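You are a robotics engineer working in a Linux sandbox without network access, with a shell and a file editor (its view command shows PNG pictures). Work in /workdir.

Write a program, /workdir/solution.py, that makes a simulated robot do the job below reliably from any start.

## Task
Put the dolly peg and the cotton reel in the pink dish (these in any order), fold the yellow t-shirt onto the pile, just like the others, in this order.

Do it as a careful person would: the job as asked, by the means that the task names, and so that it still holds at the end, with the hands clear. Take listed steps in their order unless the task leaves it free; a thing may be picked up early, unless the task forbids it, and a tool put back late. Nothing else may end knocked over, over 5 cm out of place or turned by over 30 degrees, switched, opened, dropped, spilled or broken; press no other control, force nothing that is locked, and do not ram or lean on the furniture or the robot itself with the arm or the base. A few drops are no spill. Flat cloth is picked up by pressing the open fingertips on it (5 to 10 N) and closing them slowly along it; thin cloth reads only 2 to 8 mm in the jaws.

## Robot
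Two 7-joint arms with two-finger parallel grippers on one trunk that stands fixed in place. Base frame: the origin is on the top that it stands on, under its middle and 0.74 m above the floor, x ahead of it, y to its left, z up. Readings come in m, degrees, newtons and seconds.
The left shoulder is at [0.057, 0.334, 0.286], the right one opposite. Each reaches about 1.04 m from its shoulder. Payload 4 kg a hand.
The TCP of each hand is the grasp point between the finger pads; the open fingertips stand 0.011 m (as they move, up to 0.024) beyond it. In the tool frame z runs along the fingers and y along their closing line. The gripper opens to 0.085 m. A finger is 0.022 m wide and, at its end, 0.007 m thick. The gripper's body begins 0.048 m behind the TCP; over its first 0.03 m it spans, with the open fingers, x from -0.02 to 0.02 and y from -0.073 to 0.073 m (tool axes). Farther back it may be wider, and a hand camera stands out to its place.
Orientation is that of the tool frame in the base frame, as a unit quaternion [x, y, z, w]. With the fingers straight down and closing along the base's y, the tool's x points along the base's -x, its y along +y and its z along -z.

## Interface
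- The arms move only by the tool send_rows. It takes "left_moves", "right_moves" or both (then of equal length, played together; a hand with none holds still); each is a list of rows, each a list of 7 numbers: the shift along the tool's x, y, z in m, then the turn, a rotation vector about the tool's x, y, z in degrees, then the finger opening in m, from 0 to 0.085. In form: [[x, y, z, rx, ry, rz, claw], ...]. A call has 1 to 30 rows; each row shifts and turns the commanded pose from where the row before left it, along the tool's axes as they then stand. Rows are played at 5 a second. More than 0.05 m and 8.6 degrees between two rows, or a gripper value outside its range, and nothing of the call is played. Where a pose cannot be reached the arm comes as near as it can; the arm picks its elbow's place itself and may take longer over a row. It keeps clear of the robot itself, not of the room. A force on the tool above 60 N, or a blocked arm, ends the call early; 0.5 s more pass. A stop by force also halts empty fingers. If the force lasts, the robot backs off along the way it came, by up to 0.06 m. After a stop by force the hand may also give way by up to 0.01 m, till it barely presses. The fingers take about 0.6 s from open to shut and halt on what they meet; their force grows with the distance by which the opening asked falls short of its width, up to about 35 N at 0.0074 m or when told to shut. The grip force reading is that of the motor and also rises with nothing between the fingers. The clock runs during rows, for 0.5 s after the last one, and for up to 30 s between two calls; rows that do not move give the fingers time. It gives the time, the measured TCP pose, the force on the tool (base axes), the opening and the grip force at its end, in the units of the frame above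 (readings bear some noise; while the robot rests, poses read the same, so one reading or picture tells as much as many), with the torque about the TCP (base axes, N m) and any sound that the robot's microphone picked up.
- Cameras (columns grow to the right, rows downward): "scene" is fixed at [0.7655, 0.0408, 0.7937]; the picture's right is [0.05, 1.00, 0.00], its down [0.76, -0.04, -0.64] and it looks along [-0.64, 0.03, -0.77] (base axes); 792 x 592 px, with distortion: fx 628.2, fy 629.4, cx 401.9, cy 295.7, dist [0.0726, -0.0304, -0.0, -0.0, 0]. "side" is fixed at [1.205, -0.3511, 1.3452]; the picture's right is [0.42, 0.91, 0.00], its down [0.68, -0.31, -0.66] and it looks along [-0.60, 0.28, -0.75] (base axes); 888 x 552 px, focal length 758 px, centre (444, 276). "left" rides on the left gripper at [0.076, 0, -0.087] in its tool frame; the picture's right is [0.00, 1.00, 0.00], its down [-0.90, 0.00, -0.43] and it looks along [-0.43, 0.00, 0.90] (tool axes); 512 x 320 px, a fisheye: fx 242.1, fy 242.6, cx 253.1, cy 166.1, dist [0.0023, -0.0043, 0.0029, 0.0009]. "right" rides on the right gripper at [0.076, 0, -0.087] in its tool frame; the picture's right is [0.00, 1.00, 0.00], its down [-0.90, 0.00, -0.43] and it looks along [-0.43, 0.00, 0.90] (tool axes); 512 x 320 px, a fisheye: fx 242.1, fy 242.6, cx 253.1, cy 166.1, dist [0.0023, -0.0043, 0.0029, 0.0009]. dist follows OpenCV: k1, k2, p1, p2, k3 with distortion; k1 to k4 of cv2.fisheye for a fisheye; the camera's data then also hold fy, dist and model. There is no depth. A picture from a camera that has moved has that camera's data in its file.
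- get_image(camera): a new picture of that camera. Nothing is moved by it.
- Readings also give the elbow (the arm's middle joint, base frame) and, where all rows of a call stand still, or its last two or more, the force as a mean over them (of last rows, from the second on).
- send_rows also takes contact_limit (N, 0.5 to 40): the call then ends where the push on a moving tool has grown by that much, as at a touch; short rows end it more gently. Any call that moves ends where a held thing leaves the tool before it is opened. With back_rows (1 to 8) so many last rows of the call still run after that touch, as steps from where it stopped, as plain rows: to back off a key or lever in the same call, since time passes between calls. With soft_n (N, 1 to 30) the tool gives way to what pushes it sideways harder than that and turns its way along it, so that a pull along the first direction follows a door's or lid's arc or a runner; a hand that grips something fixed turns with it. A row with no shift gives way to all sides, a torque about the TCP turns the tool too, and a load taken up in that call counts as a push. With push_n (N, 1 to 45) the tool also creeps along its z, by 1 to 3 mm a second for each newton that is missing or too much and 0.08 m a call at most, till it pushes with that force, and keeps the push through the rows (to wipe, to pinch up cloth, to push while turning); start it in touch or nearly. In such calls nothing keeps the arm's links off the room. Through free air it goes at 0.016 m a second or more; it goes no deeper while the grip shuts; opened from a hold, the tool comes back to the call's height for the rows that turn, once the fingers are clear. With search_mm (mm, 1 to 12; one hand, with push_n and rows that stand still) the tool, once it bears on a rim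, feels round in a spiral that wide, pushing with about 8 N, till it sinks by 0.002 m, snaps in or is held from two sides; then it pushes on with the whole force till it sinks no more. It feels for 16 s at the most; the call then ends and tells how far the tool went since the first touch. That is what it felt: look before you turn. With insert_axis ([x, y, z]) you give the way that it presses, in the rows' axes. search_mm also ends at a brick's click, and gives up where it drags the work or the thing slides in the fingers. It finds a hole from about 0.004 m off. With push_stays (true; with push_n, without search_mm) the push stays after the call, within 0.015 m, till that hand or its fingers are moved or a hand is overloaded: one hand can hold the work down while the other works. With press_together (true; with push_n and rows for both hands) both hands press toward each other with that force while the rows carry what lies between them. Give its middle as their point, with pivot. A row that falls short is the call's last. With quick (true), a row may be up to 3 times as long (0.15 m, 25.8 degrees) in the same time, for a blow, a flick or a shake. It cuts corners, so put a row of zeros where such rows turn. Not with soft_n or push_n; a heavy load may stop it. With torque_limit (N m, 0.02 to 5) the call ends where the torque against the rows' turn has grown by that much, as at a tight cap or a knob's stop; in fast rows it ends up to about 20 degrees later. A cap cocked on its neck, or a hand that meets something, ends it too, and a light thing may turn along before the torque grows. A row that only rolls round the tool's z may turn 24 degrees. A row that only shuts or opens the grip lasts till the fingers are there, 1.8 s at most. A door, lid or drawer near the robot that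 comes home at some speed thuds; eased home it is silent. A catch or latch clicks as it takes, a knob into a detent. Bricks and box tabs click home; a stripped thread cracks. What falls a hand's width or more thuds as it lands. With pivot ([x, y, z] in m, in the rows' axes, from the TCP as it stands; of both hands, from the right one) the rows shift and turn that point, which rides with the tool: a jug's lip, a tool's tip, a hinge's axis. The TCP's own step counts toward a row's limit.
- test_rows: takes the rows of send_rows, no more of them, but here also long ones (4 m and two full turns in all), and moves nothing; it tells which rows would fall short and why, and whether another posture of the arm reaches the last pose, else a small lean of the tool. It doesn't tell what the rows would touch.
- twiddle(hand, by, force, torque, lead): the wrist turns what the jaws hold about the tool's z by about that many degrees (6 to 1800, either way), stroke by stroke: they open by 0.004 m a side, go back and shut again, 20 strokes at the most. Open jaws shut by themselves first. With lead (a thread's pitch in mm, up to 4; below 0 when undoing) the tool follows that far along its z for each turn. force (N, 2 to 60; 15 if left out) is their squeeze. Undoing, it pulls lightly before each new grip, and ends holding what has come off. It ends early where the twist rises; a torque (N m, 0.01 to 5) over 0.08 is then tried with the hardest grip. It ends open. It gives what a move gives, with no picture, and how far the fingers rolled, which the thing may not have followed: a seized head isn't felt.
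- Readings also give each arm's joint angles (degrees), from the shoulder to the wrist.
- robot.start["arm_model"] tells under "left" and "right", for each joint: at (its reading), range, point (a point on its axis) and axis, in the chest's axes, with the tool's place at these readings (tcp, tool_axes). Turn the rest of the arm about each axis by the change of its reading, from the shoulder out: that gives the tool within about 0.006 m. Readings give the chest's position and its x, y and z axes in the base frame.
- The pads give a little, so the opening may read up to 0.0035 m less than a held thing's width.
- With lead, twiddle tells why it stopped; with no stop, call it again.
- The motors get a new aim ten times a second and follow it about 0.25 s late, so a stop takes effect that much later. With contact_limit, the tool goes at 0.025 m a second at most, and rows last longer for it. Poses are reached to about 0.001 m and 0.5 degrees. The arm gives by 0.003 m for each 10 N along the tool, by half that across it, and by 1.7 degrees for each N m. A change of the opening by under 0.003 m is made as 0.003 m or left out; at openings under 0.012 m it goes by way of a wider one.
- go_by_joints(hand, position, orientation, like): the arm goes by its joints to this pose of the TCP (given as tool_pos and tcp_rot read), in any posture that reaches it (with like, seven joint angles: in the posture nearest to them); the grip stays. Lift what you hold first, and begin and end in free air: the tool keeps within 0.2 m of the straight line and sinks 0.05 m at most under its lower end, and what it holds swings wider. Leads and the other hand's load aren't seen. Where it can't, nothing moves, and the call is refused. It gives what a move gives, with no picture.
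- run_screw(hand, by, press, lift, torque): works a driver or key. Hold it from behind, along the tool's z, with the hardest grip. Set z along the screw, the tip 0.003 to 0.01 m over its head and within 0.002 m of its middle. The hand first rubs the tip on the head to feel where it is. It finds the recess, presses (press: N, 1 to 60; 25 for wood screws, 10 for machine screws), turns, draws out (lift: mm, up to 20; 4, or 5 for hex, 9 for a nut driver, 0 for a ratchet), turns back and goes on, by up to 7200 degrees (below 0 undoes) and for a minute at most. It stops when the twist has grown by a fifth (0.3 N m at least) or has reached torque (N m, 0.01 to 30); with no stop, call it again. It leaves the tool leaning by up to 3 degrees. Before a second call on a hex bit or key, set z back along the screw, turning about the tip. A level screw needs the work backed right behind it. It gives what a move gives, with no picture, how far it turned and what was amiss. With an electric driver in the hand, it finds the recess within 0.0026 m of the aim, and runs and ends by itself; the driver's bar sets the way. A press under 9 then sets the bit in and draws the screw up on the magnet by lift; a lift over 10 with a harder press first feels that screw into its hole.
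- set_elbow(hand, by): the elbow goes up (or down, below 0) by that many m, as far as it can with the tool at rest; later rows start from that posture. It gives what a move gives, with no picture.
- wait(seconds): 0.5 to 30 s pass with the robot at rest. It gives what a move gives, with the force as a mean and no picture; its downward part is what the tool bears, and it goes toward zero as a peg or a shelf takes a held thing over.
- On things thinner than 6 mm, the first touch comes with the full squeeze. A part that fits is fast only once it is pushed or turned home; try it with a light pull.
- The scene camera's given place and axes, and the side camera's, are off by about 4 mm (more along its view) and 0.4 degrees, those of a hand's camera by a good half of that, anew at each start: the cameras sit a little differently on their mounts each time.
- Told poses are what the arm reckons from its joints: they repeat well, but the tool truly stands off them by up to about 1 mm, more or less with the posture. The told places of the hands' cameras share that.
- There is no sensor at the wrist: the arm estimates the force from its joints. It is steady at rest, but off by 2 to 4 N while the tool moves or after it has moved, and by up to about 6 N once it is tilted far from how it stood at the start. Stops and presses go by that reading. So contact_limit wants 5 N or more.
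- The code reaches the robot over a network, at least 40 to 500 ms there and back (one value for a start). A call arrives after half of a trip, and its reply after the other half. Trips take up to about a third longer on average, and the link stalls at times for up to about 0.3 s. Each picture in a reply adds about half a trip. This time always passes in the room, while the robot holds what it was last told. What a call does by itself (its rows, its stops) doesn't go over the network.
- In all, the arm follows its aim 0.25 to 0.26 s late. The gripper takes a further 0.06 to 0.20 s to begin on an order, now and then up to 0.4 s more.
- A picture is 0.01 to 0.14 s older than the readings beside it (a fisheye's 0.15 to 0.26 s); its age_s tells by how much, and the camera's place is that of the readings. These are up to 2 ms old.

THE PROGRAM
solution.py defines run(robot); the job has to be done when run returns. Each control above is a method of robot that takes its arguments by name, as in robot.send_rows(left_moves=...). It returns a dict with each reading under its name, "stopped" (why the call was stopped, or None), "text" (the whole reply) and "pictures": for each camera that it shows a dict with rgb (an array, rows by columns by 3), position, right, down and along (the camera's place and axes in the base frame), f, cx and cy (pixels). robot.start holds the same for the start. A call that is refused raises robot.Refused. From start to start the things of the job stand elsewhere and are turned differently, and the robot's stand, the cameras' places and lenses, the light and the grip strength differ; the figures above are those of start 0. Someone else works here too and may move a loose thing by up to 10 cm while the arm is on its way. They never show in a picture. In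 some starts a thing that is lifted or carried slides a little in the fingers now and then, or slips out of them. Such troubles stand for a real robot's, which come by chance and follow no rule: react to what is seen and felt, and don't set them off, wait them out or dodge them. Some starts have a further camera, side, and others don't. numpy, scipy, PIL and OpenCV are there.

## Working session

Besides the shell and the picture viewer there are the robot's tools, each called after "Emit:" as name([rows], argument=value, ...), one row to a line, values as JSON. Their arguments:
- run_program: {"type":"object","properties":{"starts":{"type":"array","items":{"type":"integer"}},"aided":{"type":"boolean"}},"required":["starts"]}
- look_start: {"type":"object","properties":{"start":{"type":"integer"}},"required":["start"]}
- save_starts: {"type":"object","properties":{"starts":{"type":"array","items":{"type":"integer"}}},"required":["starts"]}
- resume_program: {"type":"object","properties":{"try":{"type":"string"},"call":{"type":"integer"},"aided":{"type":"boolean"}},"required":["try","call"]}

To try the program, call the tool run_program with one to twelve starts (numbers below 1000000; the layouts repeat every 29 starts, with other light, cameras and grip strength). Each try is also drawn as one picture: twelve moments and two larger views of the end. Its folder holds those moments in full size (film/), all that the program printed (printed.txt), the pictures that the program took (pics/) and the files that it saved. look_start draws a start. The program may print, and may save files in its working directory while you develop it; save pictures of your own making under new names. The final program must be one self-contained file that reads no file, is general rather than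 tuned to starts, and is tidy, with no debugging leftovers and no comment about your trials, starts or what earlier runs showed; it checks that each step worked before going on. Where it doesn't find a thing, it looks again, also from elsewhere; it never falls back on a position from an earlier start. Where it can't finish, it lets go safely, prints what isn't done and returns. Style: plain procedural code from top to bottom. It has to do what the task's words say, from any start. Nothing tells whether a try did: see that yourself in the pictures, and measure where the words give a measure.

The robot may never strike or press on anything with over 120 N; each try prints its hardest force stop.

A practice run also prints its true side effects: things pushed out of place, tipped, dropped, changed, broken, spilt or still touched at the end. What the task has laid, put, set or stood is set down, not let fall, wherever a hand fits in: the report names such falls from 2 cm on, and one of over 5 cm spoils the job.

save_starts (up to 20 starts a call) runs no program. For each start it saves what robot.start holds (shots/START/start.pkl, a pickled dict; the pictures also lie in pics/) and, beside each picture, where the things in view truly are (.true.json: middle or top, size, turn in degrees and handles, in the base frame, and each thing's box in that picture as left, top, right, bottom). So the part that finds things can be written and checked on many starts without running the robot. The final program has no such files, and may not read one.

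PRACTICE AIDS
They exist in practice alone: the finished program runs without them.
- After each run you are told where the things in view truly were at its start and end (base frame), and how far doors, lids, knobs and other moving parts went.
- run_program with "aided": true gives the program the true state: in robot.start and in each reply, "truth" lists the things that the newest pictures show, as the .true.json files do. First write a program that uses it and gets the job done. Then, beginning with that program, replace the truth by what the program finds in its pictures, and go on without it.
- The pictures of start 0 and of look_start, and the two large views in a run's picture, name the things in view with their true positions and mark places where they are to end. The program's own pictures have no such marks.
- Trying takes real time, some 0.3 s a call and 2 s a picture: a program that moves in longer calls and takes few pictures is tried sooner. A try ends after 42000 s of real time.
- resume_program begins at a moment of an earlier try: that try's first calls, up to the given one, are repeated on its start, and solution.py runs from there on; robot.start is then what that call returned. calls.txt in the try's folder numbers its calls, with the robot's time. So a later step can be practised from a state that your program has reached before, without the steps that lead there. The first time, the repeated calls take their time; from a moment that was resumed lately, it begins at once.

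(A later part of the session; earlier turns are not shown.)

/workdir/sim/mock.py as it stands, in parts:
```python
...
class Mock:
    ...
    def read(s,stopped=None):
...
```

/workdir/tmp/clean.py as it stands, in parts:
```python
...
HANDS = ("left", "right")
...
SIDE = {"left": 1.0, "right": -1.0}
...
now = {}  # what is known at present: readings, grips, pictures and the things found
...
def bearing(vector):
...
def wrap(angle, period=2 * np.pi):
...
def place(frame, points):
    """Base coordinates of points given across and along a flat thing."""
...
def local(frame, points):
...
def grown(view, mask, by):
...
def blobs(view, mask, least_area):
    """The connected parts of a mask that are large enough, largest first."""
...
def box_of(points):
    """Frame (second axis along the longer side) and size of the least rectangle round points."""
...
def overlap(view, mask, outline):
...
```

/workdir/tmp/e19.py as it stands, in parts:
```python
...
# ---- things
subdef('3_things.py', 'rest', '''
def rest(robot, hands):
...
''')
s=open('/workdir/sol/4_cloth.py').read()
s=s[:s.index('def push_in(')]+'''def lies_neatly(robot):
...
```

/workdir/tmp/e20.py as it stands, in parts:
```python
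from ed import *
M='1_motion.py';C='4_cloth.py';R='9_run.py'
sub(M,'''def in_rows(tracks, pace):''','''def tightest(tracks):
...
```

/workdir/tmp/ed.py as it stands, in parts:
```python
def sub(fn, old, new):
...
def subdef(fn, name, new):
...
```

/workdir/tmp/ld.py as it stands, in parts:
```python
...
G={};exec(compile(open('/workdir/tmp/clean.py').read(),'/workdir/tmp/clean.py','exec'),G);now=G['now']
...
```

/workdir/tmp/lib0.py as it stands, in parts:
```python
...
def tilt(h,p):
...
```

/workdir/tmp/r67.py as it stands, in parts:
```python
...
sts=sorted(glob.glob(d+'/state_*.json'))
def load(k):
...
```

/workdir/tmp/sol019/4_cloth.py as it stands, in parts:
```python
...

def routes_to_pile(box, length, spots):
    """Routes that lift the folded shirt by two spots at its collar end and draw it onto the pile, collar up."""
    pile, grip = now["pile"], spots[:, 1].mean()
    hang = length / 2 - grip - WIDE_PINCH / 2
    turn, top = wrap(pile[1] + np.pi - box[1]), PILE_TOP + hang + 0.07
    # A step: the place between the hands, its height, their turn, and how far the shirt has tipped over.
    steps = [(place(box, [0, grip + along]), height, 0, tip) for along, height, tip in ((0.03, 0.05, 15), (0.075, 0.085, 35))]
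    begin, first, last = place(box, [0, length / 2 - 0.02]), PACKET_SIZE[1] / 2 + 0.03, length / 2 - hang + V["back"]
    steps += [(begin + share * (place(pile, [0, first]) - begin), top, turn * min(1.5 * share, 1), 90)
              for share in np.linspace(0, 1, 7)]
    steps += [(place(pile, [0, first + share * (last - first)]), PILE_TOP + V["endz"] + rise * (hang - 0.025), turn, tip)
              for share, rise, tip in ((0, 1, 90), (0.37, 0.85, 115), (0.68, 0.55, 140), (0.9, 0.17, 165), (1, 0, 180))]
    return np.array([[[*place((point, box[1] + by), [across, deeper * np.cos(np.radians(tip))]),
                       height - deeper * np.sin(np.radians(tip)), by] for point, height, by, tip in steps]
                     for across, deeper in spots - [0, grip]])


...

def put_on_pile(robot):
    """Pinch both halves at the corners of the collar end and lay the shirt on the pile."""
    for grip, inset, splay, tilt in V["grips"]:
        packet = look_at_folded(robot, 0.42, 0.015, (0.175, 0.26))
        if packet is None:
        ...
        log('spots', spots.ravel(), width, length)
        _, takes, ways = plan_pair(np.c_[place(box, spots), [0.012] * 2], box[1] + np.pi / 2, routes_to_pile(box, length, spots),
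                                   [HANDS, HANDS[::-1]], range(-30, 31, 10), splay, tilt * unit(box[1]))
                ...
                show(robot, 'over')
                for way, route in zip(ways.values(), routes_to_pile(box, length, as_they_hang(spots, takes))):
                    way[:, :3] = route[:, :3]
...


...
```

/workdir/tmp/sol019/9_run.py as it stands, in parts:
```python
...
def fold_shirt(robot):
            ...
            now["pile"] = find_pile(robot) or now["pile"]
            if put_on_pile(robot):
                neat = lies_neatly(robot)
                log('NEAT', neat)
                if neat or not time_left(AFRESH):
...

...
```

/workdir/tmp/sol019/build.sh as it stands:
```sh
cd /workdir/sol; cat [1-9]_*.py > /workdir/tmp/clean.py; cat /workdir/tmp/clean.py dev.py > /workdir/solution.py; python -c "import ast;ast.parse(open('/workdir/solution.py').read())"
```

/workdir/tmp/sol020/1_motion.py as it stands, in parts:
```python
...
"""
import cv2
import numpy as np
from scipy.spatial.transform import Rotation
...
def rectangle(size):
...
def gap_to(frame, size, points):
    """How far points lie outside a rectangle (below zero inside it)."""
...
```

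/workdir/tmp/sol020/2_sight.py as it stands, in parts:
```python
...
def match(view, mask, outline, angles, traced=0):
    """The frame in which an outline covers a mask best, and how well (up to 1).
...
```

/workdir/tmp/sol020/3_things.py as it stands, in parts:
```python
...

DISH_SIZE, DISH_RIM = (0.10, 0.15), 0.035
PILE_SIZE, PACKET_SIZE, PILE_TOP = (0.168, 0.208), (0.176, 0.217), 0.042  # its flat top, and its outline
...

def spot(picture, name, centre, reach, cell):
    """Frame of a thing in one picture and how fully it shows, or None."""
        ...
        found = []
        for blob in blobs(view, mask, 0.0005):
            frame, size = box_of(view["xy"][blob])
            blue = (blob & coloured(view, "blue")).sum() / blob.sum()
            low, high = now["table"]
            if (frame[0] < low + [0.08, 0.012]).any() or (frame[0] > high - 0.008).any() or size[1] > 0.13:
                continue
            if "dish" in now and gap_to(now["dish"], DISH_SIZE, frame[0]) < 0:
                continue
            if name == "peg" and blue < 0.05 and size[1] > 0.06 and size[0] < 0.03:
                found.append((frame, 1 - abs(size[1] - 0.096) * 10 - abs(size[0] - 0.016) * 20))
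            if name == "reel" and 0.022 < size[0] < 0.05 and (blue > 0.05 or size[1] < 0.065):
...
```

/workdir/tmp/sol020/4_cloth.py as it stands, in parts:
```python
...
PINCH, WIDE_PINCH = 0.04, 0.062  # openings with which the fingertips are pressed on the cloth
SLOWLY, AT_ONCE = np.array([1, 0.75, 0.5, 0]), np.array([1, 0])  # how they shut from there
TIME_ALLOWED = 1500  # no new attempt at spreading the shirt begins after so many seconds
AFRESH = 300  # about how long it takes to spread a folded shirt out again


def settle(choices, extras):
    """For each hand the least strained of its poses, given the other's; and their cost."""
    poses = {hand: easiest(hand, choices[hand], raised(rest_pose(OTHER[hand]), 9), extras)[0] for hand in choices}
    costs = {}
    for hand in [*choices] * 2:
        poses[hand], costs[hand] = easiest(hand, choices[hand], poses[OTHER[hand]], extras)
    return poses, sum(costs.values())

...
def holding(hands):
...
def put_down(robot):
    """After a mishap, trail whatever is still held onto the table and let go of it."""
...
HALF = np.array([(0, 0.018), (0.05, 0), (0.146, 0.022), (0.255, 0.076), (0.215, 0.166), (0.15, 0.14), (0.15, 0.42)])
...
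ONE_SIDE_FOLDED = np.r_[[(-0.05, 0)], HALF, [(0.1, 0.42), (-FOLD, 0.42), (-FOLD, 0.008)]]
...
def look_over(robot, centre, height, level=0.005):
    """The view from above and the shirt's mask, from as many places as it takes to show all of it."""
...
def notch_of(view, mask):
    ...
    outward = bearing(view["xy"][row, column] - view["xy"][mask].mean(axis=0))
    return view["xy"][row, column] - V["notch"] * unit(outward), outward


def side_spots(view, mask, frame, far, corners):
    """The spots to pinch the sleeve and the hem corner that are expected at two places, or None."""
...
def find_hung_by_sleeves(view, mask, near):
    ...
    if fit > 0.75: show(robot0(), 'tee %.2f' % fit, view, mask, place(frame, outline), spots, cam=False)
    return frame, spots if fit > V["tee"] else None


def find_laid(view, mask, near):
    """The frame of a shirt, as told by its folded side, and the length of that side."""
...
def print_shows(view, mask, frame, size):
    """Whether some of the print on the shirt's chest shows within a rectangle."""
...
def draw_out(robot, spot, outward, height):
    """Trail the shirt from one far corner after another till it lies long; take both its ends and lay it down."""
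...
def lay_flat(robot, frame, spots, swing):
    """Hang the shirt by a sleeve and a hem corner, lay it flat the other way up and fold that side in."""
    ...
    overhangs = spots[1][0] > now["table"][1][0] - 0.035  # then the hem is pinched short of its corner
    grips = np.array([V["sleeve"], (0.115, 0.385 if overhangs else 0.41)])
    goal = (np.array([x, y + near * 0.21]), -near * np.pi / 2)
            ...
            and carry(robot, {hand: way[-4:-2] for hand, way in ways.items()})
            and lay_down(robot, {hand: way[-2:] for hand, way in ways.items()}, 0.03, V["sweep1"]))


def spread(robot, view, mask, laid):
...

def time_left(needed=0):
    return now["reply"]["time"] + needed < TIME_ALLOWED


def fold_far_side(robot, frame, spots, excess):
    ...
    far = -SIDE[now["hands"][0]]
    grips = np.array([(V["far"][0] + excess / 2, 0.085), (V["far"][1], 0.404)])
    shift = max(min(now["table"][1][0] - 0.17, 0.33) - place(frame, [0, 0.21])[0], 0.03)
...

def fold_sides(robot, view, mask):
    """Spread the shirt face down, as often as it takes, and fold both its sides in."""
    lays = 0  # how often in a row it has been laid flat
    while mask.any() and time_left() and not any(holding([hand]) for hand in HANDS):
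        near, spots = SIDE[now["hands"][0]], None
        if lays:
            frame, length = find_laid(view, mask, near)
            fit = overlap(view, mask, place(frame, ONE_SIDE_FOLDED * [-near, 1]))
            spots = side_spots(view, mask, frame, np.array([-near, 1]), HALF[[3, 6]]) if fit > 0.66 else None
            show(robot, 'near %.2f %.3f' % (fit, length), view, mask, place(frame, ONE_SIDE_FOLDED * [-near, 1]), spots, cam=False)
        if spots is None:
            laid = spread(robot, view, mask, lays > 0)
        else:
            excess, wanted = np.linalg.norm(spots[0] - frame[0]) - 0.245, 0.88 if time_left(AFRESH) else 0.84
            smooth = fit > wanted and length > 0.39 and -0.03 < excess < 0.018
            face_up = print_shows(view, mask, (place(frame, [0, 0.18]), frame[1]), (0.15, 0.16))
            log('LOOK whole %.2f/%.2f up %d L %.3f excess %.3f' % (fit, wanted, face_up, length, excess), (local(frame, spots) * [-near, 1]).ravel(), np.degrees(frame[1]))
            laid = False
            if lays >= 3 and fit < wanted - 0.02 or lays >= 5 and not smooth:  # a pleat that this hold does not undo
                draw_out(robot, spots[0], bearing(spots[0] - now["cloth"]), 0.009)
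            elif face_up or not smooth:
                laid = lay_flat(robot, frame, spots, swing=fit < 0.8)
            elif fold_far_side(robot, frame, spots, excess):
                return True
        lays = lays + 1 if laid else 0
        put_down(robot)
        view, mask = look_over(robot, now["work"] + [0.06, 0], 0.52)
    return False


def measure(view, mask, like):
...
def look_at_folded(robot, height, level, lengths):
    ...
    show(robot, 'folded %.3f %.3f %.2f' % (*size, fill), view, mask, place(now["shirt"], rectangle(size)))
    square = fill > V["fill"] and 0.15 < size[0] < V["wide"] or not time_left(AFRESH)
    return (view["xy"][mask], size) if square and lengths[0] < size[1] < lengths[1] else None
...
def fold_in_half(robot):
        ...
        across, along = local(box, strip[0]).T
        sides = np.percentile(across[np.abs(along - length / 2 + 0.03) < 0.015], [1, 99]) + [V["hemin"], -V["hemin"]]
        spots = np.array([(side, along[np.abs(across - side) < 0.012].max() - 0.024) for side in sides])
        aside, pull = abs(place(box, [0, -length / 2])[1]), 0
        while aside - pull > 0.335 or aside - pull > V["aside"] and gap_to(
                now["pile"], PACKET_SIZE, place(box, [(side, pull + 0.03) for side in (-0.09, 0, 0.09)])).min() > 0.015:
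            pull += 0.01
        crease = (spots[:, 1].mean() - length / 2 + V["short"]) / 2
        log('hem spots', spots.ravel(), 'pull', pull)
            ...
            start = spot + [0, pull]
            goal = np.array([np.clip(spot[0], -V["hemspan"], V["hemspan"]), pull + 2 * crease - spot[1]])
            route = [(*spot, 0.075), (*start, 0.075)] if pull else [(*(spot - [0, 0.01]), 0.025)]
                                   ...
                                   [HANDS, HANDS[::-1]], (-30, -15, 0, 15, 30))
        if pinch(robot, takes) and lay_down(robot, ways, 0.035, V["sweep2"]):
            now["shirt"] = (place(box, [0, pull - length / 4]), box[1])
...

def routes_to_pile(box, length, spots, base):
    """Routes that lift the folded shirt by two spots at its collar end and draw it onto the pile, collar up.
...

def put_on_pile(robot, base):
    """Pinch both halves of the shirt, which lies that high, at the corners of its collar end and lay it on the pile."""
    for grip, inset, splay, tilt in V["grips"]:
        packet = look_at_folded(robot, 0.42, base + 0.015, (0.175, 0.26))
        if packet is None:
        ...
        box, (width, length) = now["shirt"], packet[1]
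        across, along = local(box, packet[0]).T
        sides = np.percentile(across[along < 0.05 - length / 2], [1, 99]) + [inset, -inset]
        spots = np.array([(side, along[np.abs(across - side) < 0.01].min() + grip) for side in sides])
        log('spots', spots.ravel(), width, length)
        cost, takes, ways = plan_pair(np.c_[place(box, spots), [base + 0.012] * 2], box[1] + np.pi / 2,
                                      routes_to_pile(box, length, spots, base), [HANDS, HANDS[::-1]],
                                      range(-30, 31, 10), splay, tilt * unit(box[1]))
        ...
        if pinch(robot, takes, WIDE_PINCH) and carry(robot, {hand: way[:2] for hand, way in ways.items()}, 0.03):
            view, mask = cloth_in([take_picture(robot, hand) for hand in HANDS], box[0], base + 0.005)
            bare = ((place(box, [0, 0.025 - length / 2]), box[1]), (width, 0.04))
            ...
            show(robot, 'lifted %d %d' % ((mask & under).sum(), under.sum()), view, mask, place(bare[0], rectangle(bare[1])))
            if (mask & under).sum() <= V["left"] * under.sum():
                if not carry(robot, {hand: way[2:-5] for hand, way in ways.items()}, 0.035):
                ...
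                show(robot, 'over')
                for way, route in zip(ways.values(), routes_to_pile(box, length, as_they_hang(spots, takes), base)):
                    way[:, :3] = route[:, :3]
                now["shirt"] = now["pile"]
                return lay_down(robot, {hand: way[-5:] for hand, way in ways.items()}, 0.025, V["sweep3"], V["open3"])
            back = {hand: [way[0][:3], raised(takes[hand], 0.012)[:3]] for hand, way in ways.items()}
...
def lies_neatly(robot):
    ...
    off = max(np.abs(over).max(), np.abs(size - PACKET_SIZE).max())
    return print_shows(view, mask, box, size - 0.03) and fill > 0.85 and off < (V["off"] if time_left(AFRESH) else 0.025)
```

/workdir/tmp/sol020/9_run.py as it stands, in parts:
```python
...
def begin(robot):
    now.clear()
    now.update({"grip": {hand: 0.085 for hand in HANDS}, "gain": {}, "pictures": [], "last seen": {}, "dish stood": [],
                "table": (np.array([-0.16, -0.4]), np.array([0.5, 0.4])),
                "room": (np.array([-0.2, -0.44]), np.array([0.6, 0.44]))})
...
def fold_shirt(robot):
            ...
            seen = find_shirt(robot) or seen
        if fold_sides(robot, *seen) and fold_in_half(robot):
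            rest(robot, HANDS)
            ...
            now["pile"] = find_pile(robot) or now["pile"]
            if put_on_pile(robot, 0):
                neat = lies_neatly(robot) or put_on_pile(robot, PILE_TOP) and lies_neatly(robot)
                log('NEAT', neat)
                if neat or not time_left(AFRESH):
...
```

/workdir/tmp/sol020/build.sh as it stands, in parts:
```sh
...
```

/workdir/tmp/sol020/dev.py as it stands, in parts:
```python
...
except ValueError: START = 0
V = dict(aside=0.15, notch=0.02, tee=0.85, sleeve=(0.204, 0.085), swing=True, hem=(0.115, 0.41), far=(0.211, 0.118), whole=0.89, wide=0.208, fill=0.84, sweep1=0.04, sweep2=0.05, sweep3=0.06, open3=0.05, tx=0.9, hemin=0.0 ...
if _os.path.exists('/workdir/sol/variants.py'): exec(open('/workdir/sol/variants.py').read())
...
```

View /workdir/tmp/o.png

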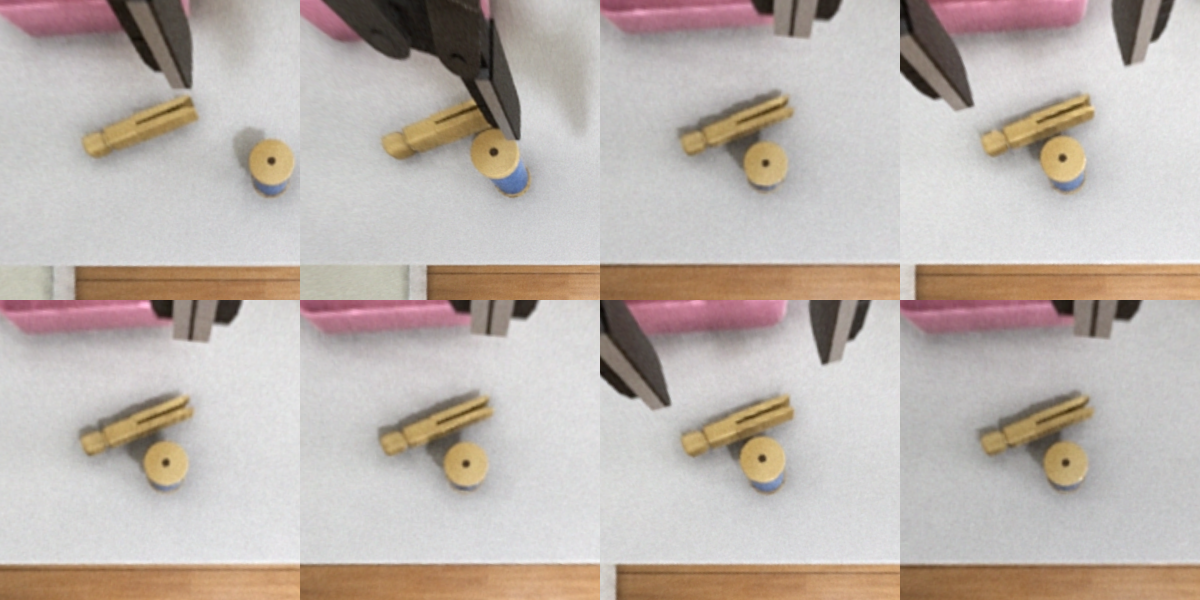

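```bash
cd /workdir/tmp; cp clean.py clean020.py; cat > e21.py <<'E'
from ed import *
sub('3_things.py','''        for blob in blobs(view, mask, 0.0005):
            frame, size = box_of(view["xy"][blob])
''','''        for blob in blobs(view, mask, 0.0005):
            if name == "reel" and 0.075 < box_of(view["xy"][blob])[1][1] < 0.16:  # it may stand against the thinner peg
                blob = grown(view, grown(view, blob, -0.011), 0.011)
                if not blob.any():
                    continue
            frame, size = box_of(view["xy"][blob])
''')
subdef('4_cloth.py','fold_sides','''def fold_sides(robot, view, mask):
    """Spread the shirt face down, as often as it takes, and fold both its sides in."""
    laid, fits = False, []  # how well it lay each time that it was laid flat in a row
    while mask.any() and time_left() and not any(holding([hand]) for hand in HANDS):
        near, spots = SIDE[now["hands"][0]], None
        if laid:
            frame, length = find_laid(view, mask, near)
            fit = overlap(view, mask, place(frame, ONE_SIDE_FOLDED * [-near, 1]))
            spots = side_spots(view, mask, frame, np.array([-near, 1]), HALF[[3, 6]]) if fit > 0.66 else None
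            show(robot, 'near %.2f %.3f' % (fit, length), view, mask, place(frame, ONE_SIDE_FOLDED * [-near, 1]), spots, cam=False)
        fits = fits + [fit] if laid else []
        if spots is None:
            laid = spread(robot, view, mask, laid)
        else:
            excess = np.linalg.norm(spots[0] - frame[0]) - 0.245
            smooth = fit > (0.88 if time_left(AFRESH) else 0.84) and length > 0.39 and -0.03 < excess < 0.018
            face_up = print_shows(view, mask, (place(frame, [0, 0.18]), frame[1]), (0.15, 0.16))
            log('LOOK whole %.2f/%.2f up %d L %.3f excess %.3f' % (fit, 0, face_up, length, excess), (local(frame, spots) * [-near, 1]).ravel(), np.degrees(frame[1]))
            pleated = len(fits) >= 4 and max(fits[-3:]) < 0.865 or len(fits) >= 8
            laid = False
            if pleated and not smooth:  # this hold does not undo the pleat
                draw_out(robot, spots[0], bearing(spots[0] - now["cloth"]), 0.009)
            elif face_up or not smooth:
                laid = lay_flat(robot, frame, spots, swing=fit < 0.8)
            elif fold_far_side(robot, frame, spots, excess):
                return True
        put_down(robot)
        view, mask = look_over(robot, now["work"] + [0.06, 0], 0.52)
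    return False
''')
subdef('4_cloth.py','routes_to_pile','''def routes_to_pile(box, length, spots):
    """Routes that lift the folded shirt by two spots at its collar end and draw it onto the pile, turned over."""
    pile, grip = now["pile"], spots[:, 1].mean()
    hang = length / 2 - grip - WIDE_PINCH / 2
    turn, top = wrap(pile[1] + np.pi - box[1]), PILE_TOP + hang + 0.07
    # A step: the place between the hands, its height, their turn, and how far the shirt has tipped over.
    steps = [(place(box, [0, grip + along]), height, 0, tip) for along, height, tip in ((0.03, 0.05, 15), (0.075, 0.085, 35))]
    begin, first, last = place(box, [0, length / 2 - 0.02]), PACKET_SIZE[1] / 2 + 0.03, length / 2 - hang + V["back"]
    steps += [(begin + share * (place(pile, [0, first]) - begin), top, turn * min(1.5 * share, 1), 90)
              for share in np.linspace(0, 1, 7)]
    steps += [(place(pile, [0, first + share * (last - first)]), PILE_TOP + V["endz"] + rise * (hang - 0.025), turn, 90 + tip)
              for share, rise, tip in ((0, 1, 0), (0.37, 0.85, 25), (0.68, 0.55, 50), (0.9, 0.17, 75), (1, 0, 90))]
    return np.array([[[*place((point, box[1] + by), [across, deeper * np.cos(np.radians(tip))]),
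                       height - deeper * np.sin(np.radians(tip)), by] for point, height, by, tip in steps]
                     for across, deeper in spots - [0, grip]])
''')
sub('4_cloth.py','''def put_on_pile(robot, base):
    """Pinch both halves of the shirt, which lies that high, at the corners of its collar end and lay it on the pile."""''','''def put_on_pile(robot):
    """Pinch both halves of the folded shirt at the corners of its collar end and lay it on the pile."""''')
sub('4_cloth.py','look_at_folded(robot, 0.42, base + 0.015,','look_at_folded(robot, 0.42, 0.015,')
sub('4_cloth.py','''        across, along = local(box, packet[0]).T
        sides = np.percentile(across[along < 0.05''','''        grip += np.clip(0.8 * (length - 0.208), 0, 0.008)  # the longer it is, the farther in its hem lies
        across, along = local(box, packet[0]).T
        sides = np.percentile(across[along < 0.05''')
sub('4_cloth.py','[base + 0.012] * 2','[0.012] * 2')
sub('4_cloth.py','routes_to_pile(box, length, spots, base), [HANDS','routes_to_pile(box, length, spots), [HANDS')
sub('4_cloth.py','box[0], base + 0.005)','box[0])')
sub('4_cloth.py','as_they_hang(spots, takes), base)','as_they_hang(spots, takes))')
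sub('4_cloth.py','''                now["shirt"] = now["pile"]
''','')
sub('4_cloth.py','''off < (V["off"] if time_left(AFRESH) else 0.025)''','''off < 0.024''')
sub('9_run.py','''            if put_on_pile(robot, 0):
                neat = lies_neatly(robot) or put_on_pile(robot, PILE_TOP) and lies_neatly(robot)
''','''            if put_on_pile(robot):
                neat = lies_neatly(robot)
''')
sub('dev.py','short=0.05,','short=0.062,')
E
python e21.py && echo "" > ../sol/variants.py && sh ../sol/build.sh && python r67.py; cat ed.py; cat ../sim/go4.py | head -30
```

```text
17 [('cotton reel', [0.417, 0.034, 0.021], -26.0, 0), ('dolly peg', [0.377, -0.073, 0.008], 111.0, 0)]
     [((array([0.414, 0.037]), np.float64(3.141592653589793)), np.float64(0.7601130873016096)), ((array([0.413, 0.037]), np.float64(0.7854048213001735)), np.float64(0.7932775730381767)), ((array([ 0.378, -0.072]), np.float64(1.9295647055456802)), np.float64(0.704622688293457)), ((array([ 0.378, -0.072]), np.float64(1.929574492662686)), np.float64(0.8205092239379883))]
19 [('cotton reel', [0.415, -0.022, 0.021], -26.0, 0), ('dolly peg', [0.377, -0.073, 0.008], 111.0, 0)]
     [None, ((array([ 0.397, -0.04 ]), np.float64(1.1591195591682677)), np.float64(0.699007601632946)), None, None]
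26 [('cotton reel', [0.415, -0.05, 0.021], -22.0, 0), ('dolly peg', [0.377, -0.073, 0.008], 111.0, 0)]
     [None, ((array([ 0.412, -0.048]), np.float64(1.5707963267948966)), np.float64(0.780001220703125)), ((array([ 0.378, -0.072]), np.float64(1.9513020921531794)), np.float64(0.7907199096679688)), ((array([ 0.378, -0.072]), np.float64(1.9678811354662769)), np.float64(0.8945647811889649))]
28 [('cotton reel', [0.415, -0.05, 0.021], -22.0, 0), ('dolly peg', [0.377, -0.073, 0.008], 111.0, 0)]
     [None, ((array([ 0.399, -0.054]), np.float64(0.4636583098640993)), np.float64(0.7471308582935354)), None, None]
35 [('cotton reel', [0.415, -0.05, 0.021], -22.0, 0), ('dolly peg', [0.377, -0.073, 0.008], 111.0, 0)]
     [None, ((array([ 0.411, -0.048]), np.float64(3.141592653589793)), np.float64(0.7999913024902343)), None, ((array([ 0.378, -0.071]), np.float64(1.9631410083315584)), np.float64(0.901950454711914))]
43 [('cotton reel', [0.415, -0.05, 0.021], -22.0, 0), ('dolly peg', [0.377, -0.073, 0.008], 111.0, 0)]
     [((array([ 0.412, -0.048]), np.float64(3.141592653589793)), np.float64(0.759998779296875)), ((array([ 0.412, -0.048]), np.float64(3.141592653589793)), np.float64(0.7999913024902343)), ((array([ 0.378, -0.072]), np.float64(1.9832075609606556)), np.float64(0.7866600036621094)), ((array([ 0.378, -0.072]), np.float64(1.9693240694343954)), np.float64(0.9091999053955078))]
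45 [('cotton reel', [0.415, -0.05, 0.021], -22.0, 0), ('dolly peg', [0.377, -0.073, 0.008], 111.0, 0)]
     [None, ((array([ 0.399, -0.054]), np.float64(0.46364149865971815)), np.float64(0.7476803671392648)), None, None]
53 [('cotton reel', [0.415, -0.05, 0.021], -22.0, 0), ('dolly peg', [0.377, -0.073, 0.008], 111.0, 0)]
     [None, ((array([ 0.412, -0.048]), np.float64(1.5707963267948966)), np.float64(0.780001220703125)), None, ((array([ 0.377, -0.071]), np.float64(1.941693440229687)), np.float64(0.9015873336791992))]
def sub(fn, old, new):
    fn='/workdir/sol/'+fn
    s=open(fn).read()
    assert s.count(old)==1, (fn, old, s.count(old))
    open(fn,'w').write(s.replace(old,new))
def subdef(fn, name, new):
    fn='/workdir/sol/'+fn
    s=open(fn).read()
    a=s.index('def '+name+'(')
    b=s.find('\n\n\n',a)
    if b<0: b=len(s.rstrip('\n'))
    open(fn,'w').write(s[:a]+new.strip('\n')+s[b:])
import sys,os
from mock import *
from mont import mont
n=int(sys.argv[1])
d=f'/workdir/tmp/mock/x_start{n}';os.makedirs(d,exist_ok=True);os.chdir(d);os.system('rm -f *')
G={};exec(compile(open('/workdir/solution.py').read(),'/workdir/solution.py','exec'),G);now=G['now']
G['V'].update(eval(os.environ.get('V','{}')))
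C=float(os.environ.get('C',.024))
m=Mock(n,c=C,mut=float(os.environ.get('MU',.6)));t=time.time()
for k in('dolly peg','cotton reel','pink dish'): m.L.pop(k,None)
def roll(s,z,at,r):
    "fold the part s>at over, about radius r (for z=0)"
    a=np.clip((s-at)/r,0,np.pi);rest=np.maximum(s-at-np.pi*r,0);R=r-z
    return np.where(s>at,at+R*np.sin(a)-rest,s),np.where(s>at,r-R*np.cos(a),z)
def _run(robot):
    G['begin'](robot);now['table']=(np.array(m.L['table'][::2]),np.array(m.L['table'][1::2]));now['room']=(now['table'][0]-.02,now['table'][1]+[.25,.03])
    P=m.L['folded teal t-shirt'];now['pile']=(np.array(P['centre'][:2]),np.radians(P['yaw']-90));G['choose_work_place']();now['dish']=(np.array([9,9.]),0)
    for h in HANDS: G['stand_up'](robot,h,G['rest_pose'](h))
    sg=G['SIDE'][now['hands'][0]];x,y=now['work'];U=m.cl.U
    u,v=U[:,0].copy(),U[:,1].copy();z=0*u
    u,z=roll(u,z,.083,.004);u,z=roll(-u,z,.08,.0075);v,z=roll(v,z,.195,.019)
    fr=(np.array([x+.04,y+sg*.21]),-sg*np.pi/2);m.cl.X[:,:2]=G['place'](fr,np.c_[u,v]);m.cl.X[:,2]=z+.002;m.cl.V[:]=0;m.cl.advance(300)
    now['shirt']=(G['place'](fr,[0,.11]),fr[1])
    side=[];run=m.run
    def spy(T,goal):
        run(T,goal)
        if any(m.g.values()) and T<.3:
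            a=now['pile'][1];side.append(np.vstack([draw(m.cl,260,np.r_[now['pile'][0],.14],(np.sin(a),-np.cos(a),.15),600),draw(m.cl,260,np.r_[now['pile'][0],.14],(np.cos(a),np.sin(a),.3),600)]))
    m.run=spy
    try: print('put',G['put_on_pile'](robot,0),G['lies_neatly'](robot),G['put_on_pile'](robot,.042),G['lies_neatly'](robot))
```

```bash
cd /workdir/tmp; cat > e22.py <<'E'
from ed import *
sub('3_things.py','''            if name == "reel" and 0.075 < box_of(view["xy"][blob])[1][1] < 0.16:  # it may stand against the thinner peg
                blob = grown(view, grown(view, blob, -0.011), 0.011)
                if not blob.any():
                    continue
''','''            if name == "reel" and 0.08 < box_of(view["xy"][blob])[1][1] < 0.16:  # the peg, with the reel against it or not
                peg, _ = match(view, blob, rectangle(PEG_SIZE), np.radians(np.arange(0, 180, 5)))
                beside = blob & (gap_to(peg, PEG_SIZE, view["xy"]) > 0.002)
                blob = next(iter(blobs(view, grown(view, grown(view, beside, -0.006), 0.006), 0.0005)), blob)
''')
sub('3_things.py','DISH_SIZE, DISH_RIM = (0.10, 0.15), 0.035','PEG_SIZE, DISH_SIZE, DISH_RIM = (0.016, 0.096), (0.10, 0.15), 0.035')
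sub('3_things.py','1 - abs(size[1] - 0.096) * 10 - abs(size[0] - 0.016) * 20','1 - np.abs(size - PEG_SIZE) @ [20, 10]')
E
python e22.py && sh ../sol/build.sh && python r67.py | sed 's/np.float64//g; s/array//g' | cut -c1-150
cat > rall.py <<'E'
from ld import *
import time
O={};exec(compile(open('clean020.py').read(),'o','exec'),O);O['now']=now;O['log']=lambda*a:None
import r67
bad=0;n=0;T0=T1=0
for d in sorted(glob.glob('/workdir/runs/020_start*')+glob.glob('/workdir/runs/019_start*')):
    r67.pics=sorted(p for p in glob.glob(d+'/pics/*_*.json') if not p.split('/')[-1].startswith('000') and p.endswith(('left.json','right.json')))
    r67.sts=[f for f in sorted(glob.glob(d+'/state_*.json'))]
    for k in range(min(11,len(r67.sts))):
        s=json.load(open(r67.sts[k]))
        if len(s['gain'])<2: continue
        P,s=r67.load(k);T={t['name']:t for t in s['truth']};lo,hi=now['table']
        if 'survey' in s['who']: a=((lo+hi)/2,(hi-lo)/2,0.003)
        elif 'cotton reel' in T: a=(np.array(T['cotton reel']['centre'][:2]),0.16 if 'take_small' in s['who'] else .25,0.001 if 'take_small' in s['who'] else .002)
        else: continue
        t=time.time();o=O['spot'](P,'reel',*a);T0+=time.time()-t;t=time.time();w=G['spot'](P,'reel',*a);T1+=time.time()-t;n+=1
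        f=lambda r:None if r is None else (r[0][0].round(3).tolist(),round(float(r[1]),2))
        if f(o)!=f(w): print(d[-10:],k,s['who'][:40],f(o),f(w),T.get('cotton reel',{}).get('centre'))
print(n,T0/n,T1/n)
E
python rall.py
```

```text
17 [('cotton reel', [0.417, 0.034, 0.021], -26.0, 0), ('dolly peg', [0.377, -0.073, 0.008], 111.0, 0)]
     [((([0.414, 0.037]), (3.141592653589793)), (0.7601130873016096)), ((([0.413, 0.037]), (0.7854048213001735)), (0.7932775730381767)), ((([ 0.378, -
19 [('cotton reel', [0.415, -0.022, 0.021], -26.0, 0), ('dolly peg', [0.377, -0.073, 0.008], 111.0, 0)]
     [((([ 0.396, -0.087]), (2.034437093085315)), (0.6566559600830078)), ((([ 0.395, -0.086]), (1.929574426083659)), (0.5764603424072265)), None, None
26 [('cotton reel', [0.415, -0.05, 0.021], -22.0, 0), ('dolly peg', [0.377, -0.073, 0.008], 111.0, 0)]
     [((([ 0.411, -0.048]), (3.141592653589793)), (0.7599986267089845)), ((([ 0.412, -0.048]), (1.5707963267948966)), (0.780001220703125)), ((([ 0.378
28 [('cotton reel', [0.415, -0.05, 0.021], -22.0, 0), ('dolly peg', [0.377, -0.073, 0.008], 111.0, 0)]
     [((([ 0.411, -0.051]), (3.141592653589793)), (0.7673522345667763)), ((([ 0.411, -0.05 ]), (3.141592653589793)), (0.8537173197463646)), None, None
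35 [('cotton reel', [0.415, -0.05, 0.021], -22.0, 0), ('dolly peg', [0.377, -0.073, 0.008], 111.0, 0)]
     [((([ 0.411, -0.049]), (3.141592653589793)), (0.7199986267089845)), ((([ 0.411, -0.048]), (3.141592653589793)), (0.7999913024902343)), None, ((([
43 [('cotton reel', [0.415, -0.05, 0.021], -22.0, 0), ('dolly peg', [0.377, -0.073, 0.008], 111.0, 0)]
     [((([ 0.412, -0.048]), (3.141592653589793)), (0.759998779296875)), ((([ 0.412, -0.048]), (3.141592653589793)), (0.7999913024902343)), ((([ 0.378,
45 [('cotton reel', [0.415, -0.05, 0.021], -22.0, 0), ('dolly peg', [0.377, -0.073, 0.008], 111.0, 0)]
     [((([ 0.411, -0.051]), (3.141592653589793)), (0.7669598000879447)), ((([ 0.41, -0.05]), (0.7854076841983453)), (0.831040423296977)), None, None]
53 [('cotton reel', [0.415, -0.05, 0.021], -22.0, 0), ('dolly peg', [0.377, -0.073, 0.008], 111.0, 0)]
     [((([ 0.411, -0.048]), (3.141592653589793)), (0.7599986267089845)), ((([ 0.412, -0.048]), (1.5707963267948966)), (0.780001220703125)), None, ((([
19_start39 8 take_picture/set_in_dish/put_in_dish None ([0.155, 0.452], 0.8) [0.189, 0.585, 0.07]
20_start62 8 take_picture/set_in_dish/put_in_dish None ([0.175, -0.504], 0.78) [0.199, -0.527, 0.07]
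20_start67 8 take_picture/put_in_dish None ([0.418, -0.056], 0.9) [0.415, -0.05, 0.021]
20_start75 8 take_picture/set_in_dish/put_in_dish ([0.193, -0.142], 0.79) None [0.261, -0.161, 0.07]
216 0.015328290285887542 0.18206638980794837
```

```bash
cd /workdir/tmp; cat > rsz.py <<'E'
from ld import *
O={};exec(compile(open('clean020.py').read(),'o','exec'),O);O['now']=now;O['log']=lambda*a:None
import r67
S=[];bo=O['box_of']
def box(p):
    r=bo(p);S.append(r);return r
O['box_of']=box
out=[]
for d in sorted(glob.glob('/workdir/runs/020_start*')+glob.glob('/workdir/runs/019_start*')+glob.glob('/workdir/runs/018_start*')):
    r67.pics=sorted(p for p in glob.glob(d+'/pics/*_*.json') if not p.split('/')[-1].startswith('000') and p.endswith(('left.json','right.json')))
    r67.sts=[f for f in sorted(glob.glob(d+'/state_*.json'))]
    for k in range(min(16 if '67' in d else 11,len(r67.sts))):
        s=json.load(open(r67.sts[k]))
        if 'take_small' not in s['who']: continue
        P,s=r67.load(k);T={t['name']:t for t in s['truth']}
        if 'cotton reel' not in T: continue
        c=np.array(T['cotton reel']['centre'][:2]);S.clear();O['spot'](P,'reel',c,.16,.001)
        if S:
            b=min(S,key=lambda r:np.linalg.norm(r[0][0]-c));out.append((b[1][1],b[1][0],d[-10:],k))
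for o in sorted(out)[-12:]: print('%.3f %.3f'%o[:2],o[2:])
print(len(out))
E
python rsz.py
```

```text
0.065 0.037 ('20_start69', 9)
0.065 0.038 ('19_start33', 7)
0.066 0.037 ('19_start40', 10)
0.071 0.037 ('18_start23', 7)
0.073 0.038 ('18_start28', 7)
0.074 0.038 ('20_start77', 7)
0.078 0.037 ('20_start61', 7)
0.080 0.037 ('20_start63', 7)
0.085 0.039 ('19_start32', 7)
0.091 0.020 ('18_start11', 10)
0.091 0.066 ('20_start67', 12)
0.119 0.057 ('20_start67', 7)
73
```

```bash
cd /workdir/runs; grep -l Traceback 018*/log.txt 019*/log.txt 020*/log.txt | while read f; do echo $f $(tail -3 $f | grep -v '^$' | tail -1); done | grep -v TimeoutError; grep -h REFUSED 018*/log.txt 019*/log.txt 020*/log.txt | cut -c1-200 | head; python - <<'E'
import re,glob,collections,numpy as np
for b in ('013','014','015','018','019','020'):
    acc=collections.defaultdict(lambda:np.zeros(2))
    byt=collections.defaultdict(lambda:np.zeros(2))
    for d in sorted(glob.glob(b+'_start*')):
        try: txt=open(d+'/log.txt').read()
        except FileNotFoundError: continue
        t0=r0=0
        for t,r,who in re.findall(r'^\d+ t=([\d.]+) real=(\d+) (\S+)',txt,re.M):
            t,r=float(t),float(r)
            if t>0:
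                k='lay' if who.startswith('carry/lay_flat') else 'rigid' if 'put_in_dish' in who else 'trail' if who.startswith('carry/trail') else None
                if k: acc[k]+=(t-t0,r-r0)
                if k=='lay': byt[int(r//3000)]+=(t-t0,r-r0)
                t0=t
            r0=r
    print(b,{k:round(v[1]/v[0],1) for k,v in acc.items()},[round(byt[k][1]/byt[k][0]) for k in sorted(byt)])
E
```

```text
240 go_by_joints stand_up/travel/look_over/lies_neatly REFUSED it found no way there; nothing moved
242 go_by_joints stand_up/travel/look_over/lies_neatly REFUSED it found no way there; nothing moved
253 go_by_joints stand_up/travel/look_over/lies_neatly REFUSED it found no way there; nothing moved
013 {'rigid': np.float64(3.2), 'trail': np.float64(37.4), 'lay': np.float64(41.0)} [44, 34, 44]
014 {'rigid': np.float64(4.5), 'trail': np.float64(37.7), 'lay': np.float64(33.3)} [32, 33, 37]
015 {'rigid': np.float64(5.1), 'trail': np.float64(53.2), 'lay': np.float64(47.3)} [54, 49, 39]
018 {'rigid': np.float64(3.5), 'trail': np.float64(36.0), 'lay': np.float64(42.6)} [39, 36, 56, 52, 45, 32]
019 {'rigid': np.float64(4.1), 'trail': np.float64(33.5), 'lay': np.float64(29.3)} [31, 30, 30, 23, 28]
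020 {'rigid': np.float64(3.6), 'trail': np.float64(30.4), 'lay': np.float64(34.4)} [31, 34, 36, 39, 32, 32, 30, 42]
```

```bash
cd /workdir/tmp; cat > e23.py <<'E'
from ed import *
sub('3_things.py','''            if name == "reel" and 0.08 < box_of(view["xy"][blob])[1][1] < 0.16:  # the peg, with the reel against it or not
                peg, _ = match(view, blob, rectangle(PEG_SIZE), np.radians(np.arange(0, 180, 5)))
                beside = blob & (gap_to(peg, PEG_SIZE, view["xy"]) > 0.002)
                blob = next(iter(blobs(view, grown(view, grown(view, beside, -0.006), 0.006), 0.0005)), blob)
''','''            blob = without_peg(view, blob) if name == "reel" else blob
''')
sub('3_things.py','''def spot(picture, name''','''def without_peg(view, blob):
    """A blob less the peg, if it is as large as the peg and the reel against each other."""
    width, length = box_of(view["xy"][blob])[1]
    if not (0.085 < length < 0.16 and (width > 0.044 or length > 0.11)):
        return blob
    peg, _ = match(view, blob, rectangle(PEG_SIZE), np.radians(np.arange(0, 180, 5)))
    beside = blob & (gap_to(peg, PEG_SIZE, view["xy"]) > 0.002)
    return next(iter(blobs(view, grown(view, grown(view, beside, -0.006), 0.006), 0.0005)), blob)


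def spot(picture, name''')
sub('1_motion.py','import cv2\n','import time\n\nimport cv2\n')
sub('4_cloth.py','''TIME_ALLOWED = 1500  # no new attempt at spreading the shirt begins after so many seconds
AFRESH = 300  # about how long it takes to spread a folded shirt out again
''','')
sub('4_cloth.py','''def time_left(needed=0):
    return now["reply"]["time"] + needed < TIME_ALLOWED
''','''TIME_ALLOWED = 1500  # no new attempt at spreading the shirt begins after so many seconds
SLOW_MOTION = 20  # nor after so many times as long in real time, which is limited too
AFRESH = 300  # about how long it takes to spread a folded shirt out again
HEM_SHORT = 0.062  # the fingers bring the hem this near to the collar end
# Ways to pinch the corners of the collar end: how far in from that end and from the side, splay and tilt.
CORNER_GRIPS = ((0.027, 0.02, 27, 0.18), (0.022, 0.017, 35, 0.22), (0.024, 0.02, 10, 0.12))


def time_left(needed=0):
    return max(now["reply"]["time"], (time.time() - now["began"]) / SLOW_MOTION) + needed < TIME_ALLOWED
''')
sub('9_run.py','''    now.update({"grip": {hand: 0.085 for hand in HANDS}, "gain": {}, "pictures": [], "last seen": {}, "dish stood": [],
''','''    now.update({"began": time.time(), "grip": {hand: 0.085 for hand in HANDS},
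                "gain": {}, "pictures": [], "last seen": {}, "dish stood": [],
''')
s=open('/workdir/sol/4_cloth.py').read()
for a,b in (('V["notch"]','0.02'),('V["tee"]','0.85'),('V["sleeve"]','(0.204, 0.085)'),('V["far"][0]','0.211'),('V["far"][1]','0.118'),
  ('V["wide"]','0.208'),('V["fill"]','0.84'),('V["sweep1"]','sweep=0.04'),('V["sweep2"]','sweep=0.05'),('V["sweep3"]','sweep=0.06'),('V["open3"]','opening=0.05'),
  ('V["hemin"]','0.017'),('V["hemspan"]','0.072'),('V["short"]','HEM_SHORT'),('V["grips"]','CORNER_GRIPS'),('V["left"]','0.15'),('+ V["back"]','- 0.01'),('V["endz"]','0.02'),('V["aside"]','0.15')):
    assert a in s,a
    s=s.replace(a,b)
assert 'V[' not in s
open('/workdir/sol/4_cloth.py','w').write(s)
E
python e23.py; cat > ../sol/final.sh <<'E'
cd /workdir/sol; cat [1-9]_*.py | grep -vE '^\s*(log|show)\(|^\s*if .*: show\(' > /workdir/tmp/final.py
E
sh ../sol/build.sh; sh ../sol/final.sh; grep -nE 'log\(|show\(|robot0|V\[' final.py; python -m pyflakes final.py 2>&1 | head; awk 'length>120{print FILENAME":"FNR": "length}' final.py | wc -l;  awk 'length>120{print FNR": "$0}' final.py; wc -l final.py; python r67.py | sed 's/np.float64//g; s/array//g' | cut -c1-150
```

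```text
464:        shade = cv2.GaussianBlur(np.log(view["rgb"].astype(np.float32) + 10), (0, 0), 0.7)
634:    shade = np.log(view["rgb"][..., 1].astype(np.float32) + 5)
python3.13: No module named pyflakes
9
252:         tracks = {hand: np.vstack([np.r_[now[hand], now["grip"][hand]], steps[hand][min(reached + 1 + 3 * short, last):]])
486:     pairs = pairs[:, None] * pairs * (np.abs(y - y[:, None] - TABLE_SIZE[1]) < 0.018) * (y[:, None] < -0.37) * (y > 0.37)
566:         mask = painted(view, cv2.convexHull(points.astype(np.float32))[:, 0]) & view["known"] | mask if len(points) else mask
674:             more += 0.5 * strain(hand, level_way(hand, *(at_height(end, CARRY_HEIGHT) for end in (take, put))), idle).max()
798:                 later = sum(strain(hand, [follow(grip, dish, frame) for grip in grips], idle) for frame in (middle, goal))
1153:     steps = [(front - 0.12, 0.56), (out, 0.56)] + [(x, max(low, 0.42)) for x in (out, 0.25, out) if swing] + [(out, low)]
1309:     return (place((0, angle), (low + high) / 2), angle), high - low, len(points) * view["cell"] ** 2 / np.prod(high - low)
1370:     steps = [(place(box, [0, grip + along]), height, 0, tip) for along, height, tip in ((0.03, 0.05, 15), (0.075, 0.085, 35))]
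1374:     steps += [(place(pile, [0, first + share * (last - first)]), PILE_TOP + 0.02 + rise * (hang - 0.025), turn, 90 + tip)
1492 final.py
17 [('cotton reel', [0.417, 0.034, 0.021], -26.0, 0), ('dolly peg', [0.377, -0.073, 0.008], 111.0, 0)]
     [((([0.414, 0.037]), (3.141592653589793)), (0.7601130873016096)), ((([0.413, 0.037]), (0.7854048213001735)), (0.7932775730381767)), ((([ 0.378, -
19 [('cotton reel', [0.415, -0.022, 0.021], -26.0, 0), ('dolly peg', [0.377, -0.073, 0.008], 111.0, 0)]
     [((([ 0.396, -0.087]), (2.034437093085315)), (0.6566559600830078)), ((([ 0.395, -0.086]), (1.929574426083659)), (0.5764603424072265)), None, None
26 [('cotton reel', [0.415, -0.05, 0.021], -22.0, 0), ('dolly peg', [0.377, -0.073, 0.008], 111.0, 0)]
     [((([ 0.411, -0.048]), (3.141592653589793)), (0.7599986267089845)), ((([ 0.412, -0.048]), (1.5707963267948966)), (0.780001220703125)), ((([ 0.378
28 [('cotton reel', [0.415, -0.05, 0.021], -22.0, 0), ('dolly peg', [0.377, -0.073, 0.008], 111.0, 0)]
     [((([ 0.411, -0.051]), (3.141592653589793)), (0.7673522345667763)), ((([ 0.411, -0.05 ]), (3.141592653589793)), (0.8537173197463646)), None, None
35 [('cotton reel', [0.415, -0.05, 0.021], -22.0, 0), ('dolly peg', [0.377, -0.073, 0.008], 111.0, 0)]
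     [((([ 0.411, -0.049]), (3.141592653589793)), (0.7199986267089845)), ((([ 0.411, -0.048]), (3.141592653589793)), (0.7999913024902343)), None, ((([
43 [('cotton reel', [0.415, -0.05, 0.021], -22.0, 0), ('dolly peg', [0.377, -0.073, 0.008], 111.0, 0)]
     [((([ 0.412, -0.048]), (3.141592653589793)), (0.759998779296875)), ((([ 0.412, -0.048]), (3.141592653589793)), (0.7999913024902343)), ((([ 0.378,
45 [('cotton reel', [0.415, -0.05, 0.021], -22.0, 0), ('dolly peg', [0.377, -0.073, 0.008], 111.0, 0)]
     [((([ 0.411, -0.051]), (3.141592653589793)), (0.7669598000879447)), ((([ 0.41, -0.05]), (0.7854076841983453)), (0.831040423296977)), None, None]
53 [('cotton reel', [0.415, -0.05, 0.021], -22.0, 0), ('dolly peg', [0.377, -0.073, 0.008], 111.0, 0)]
     [((([ 0.411, -0.048]), (3.141592653589793)), (0.7599986267089845)), ((([ 0.412, -0.048]), (1.5707963267948966)), (0.780001220703125)), None, ((([
```

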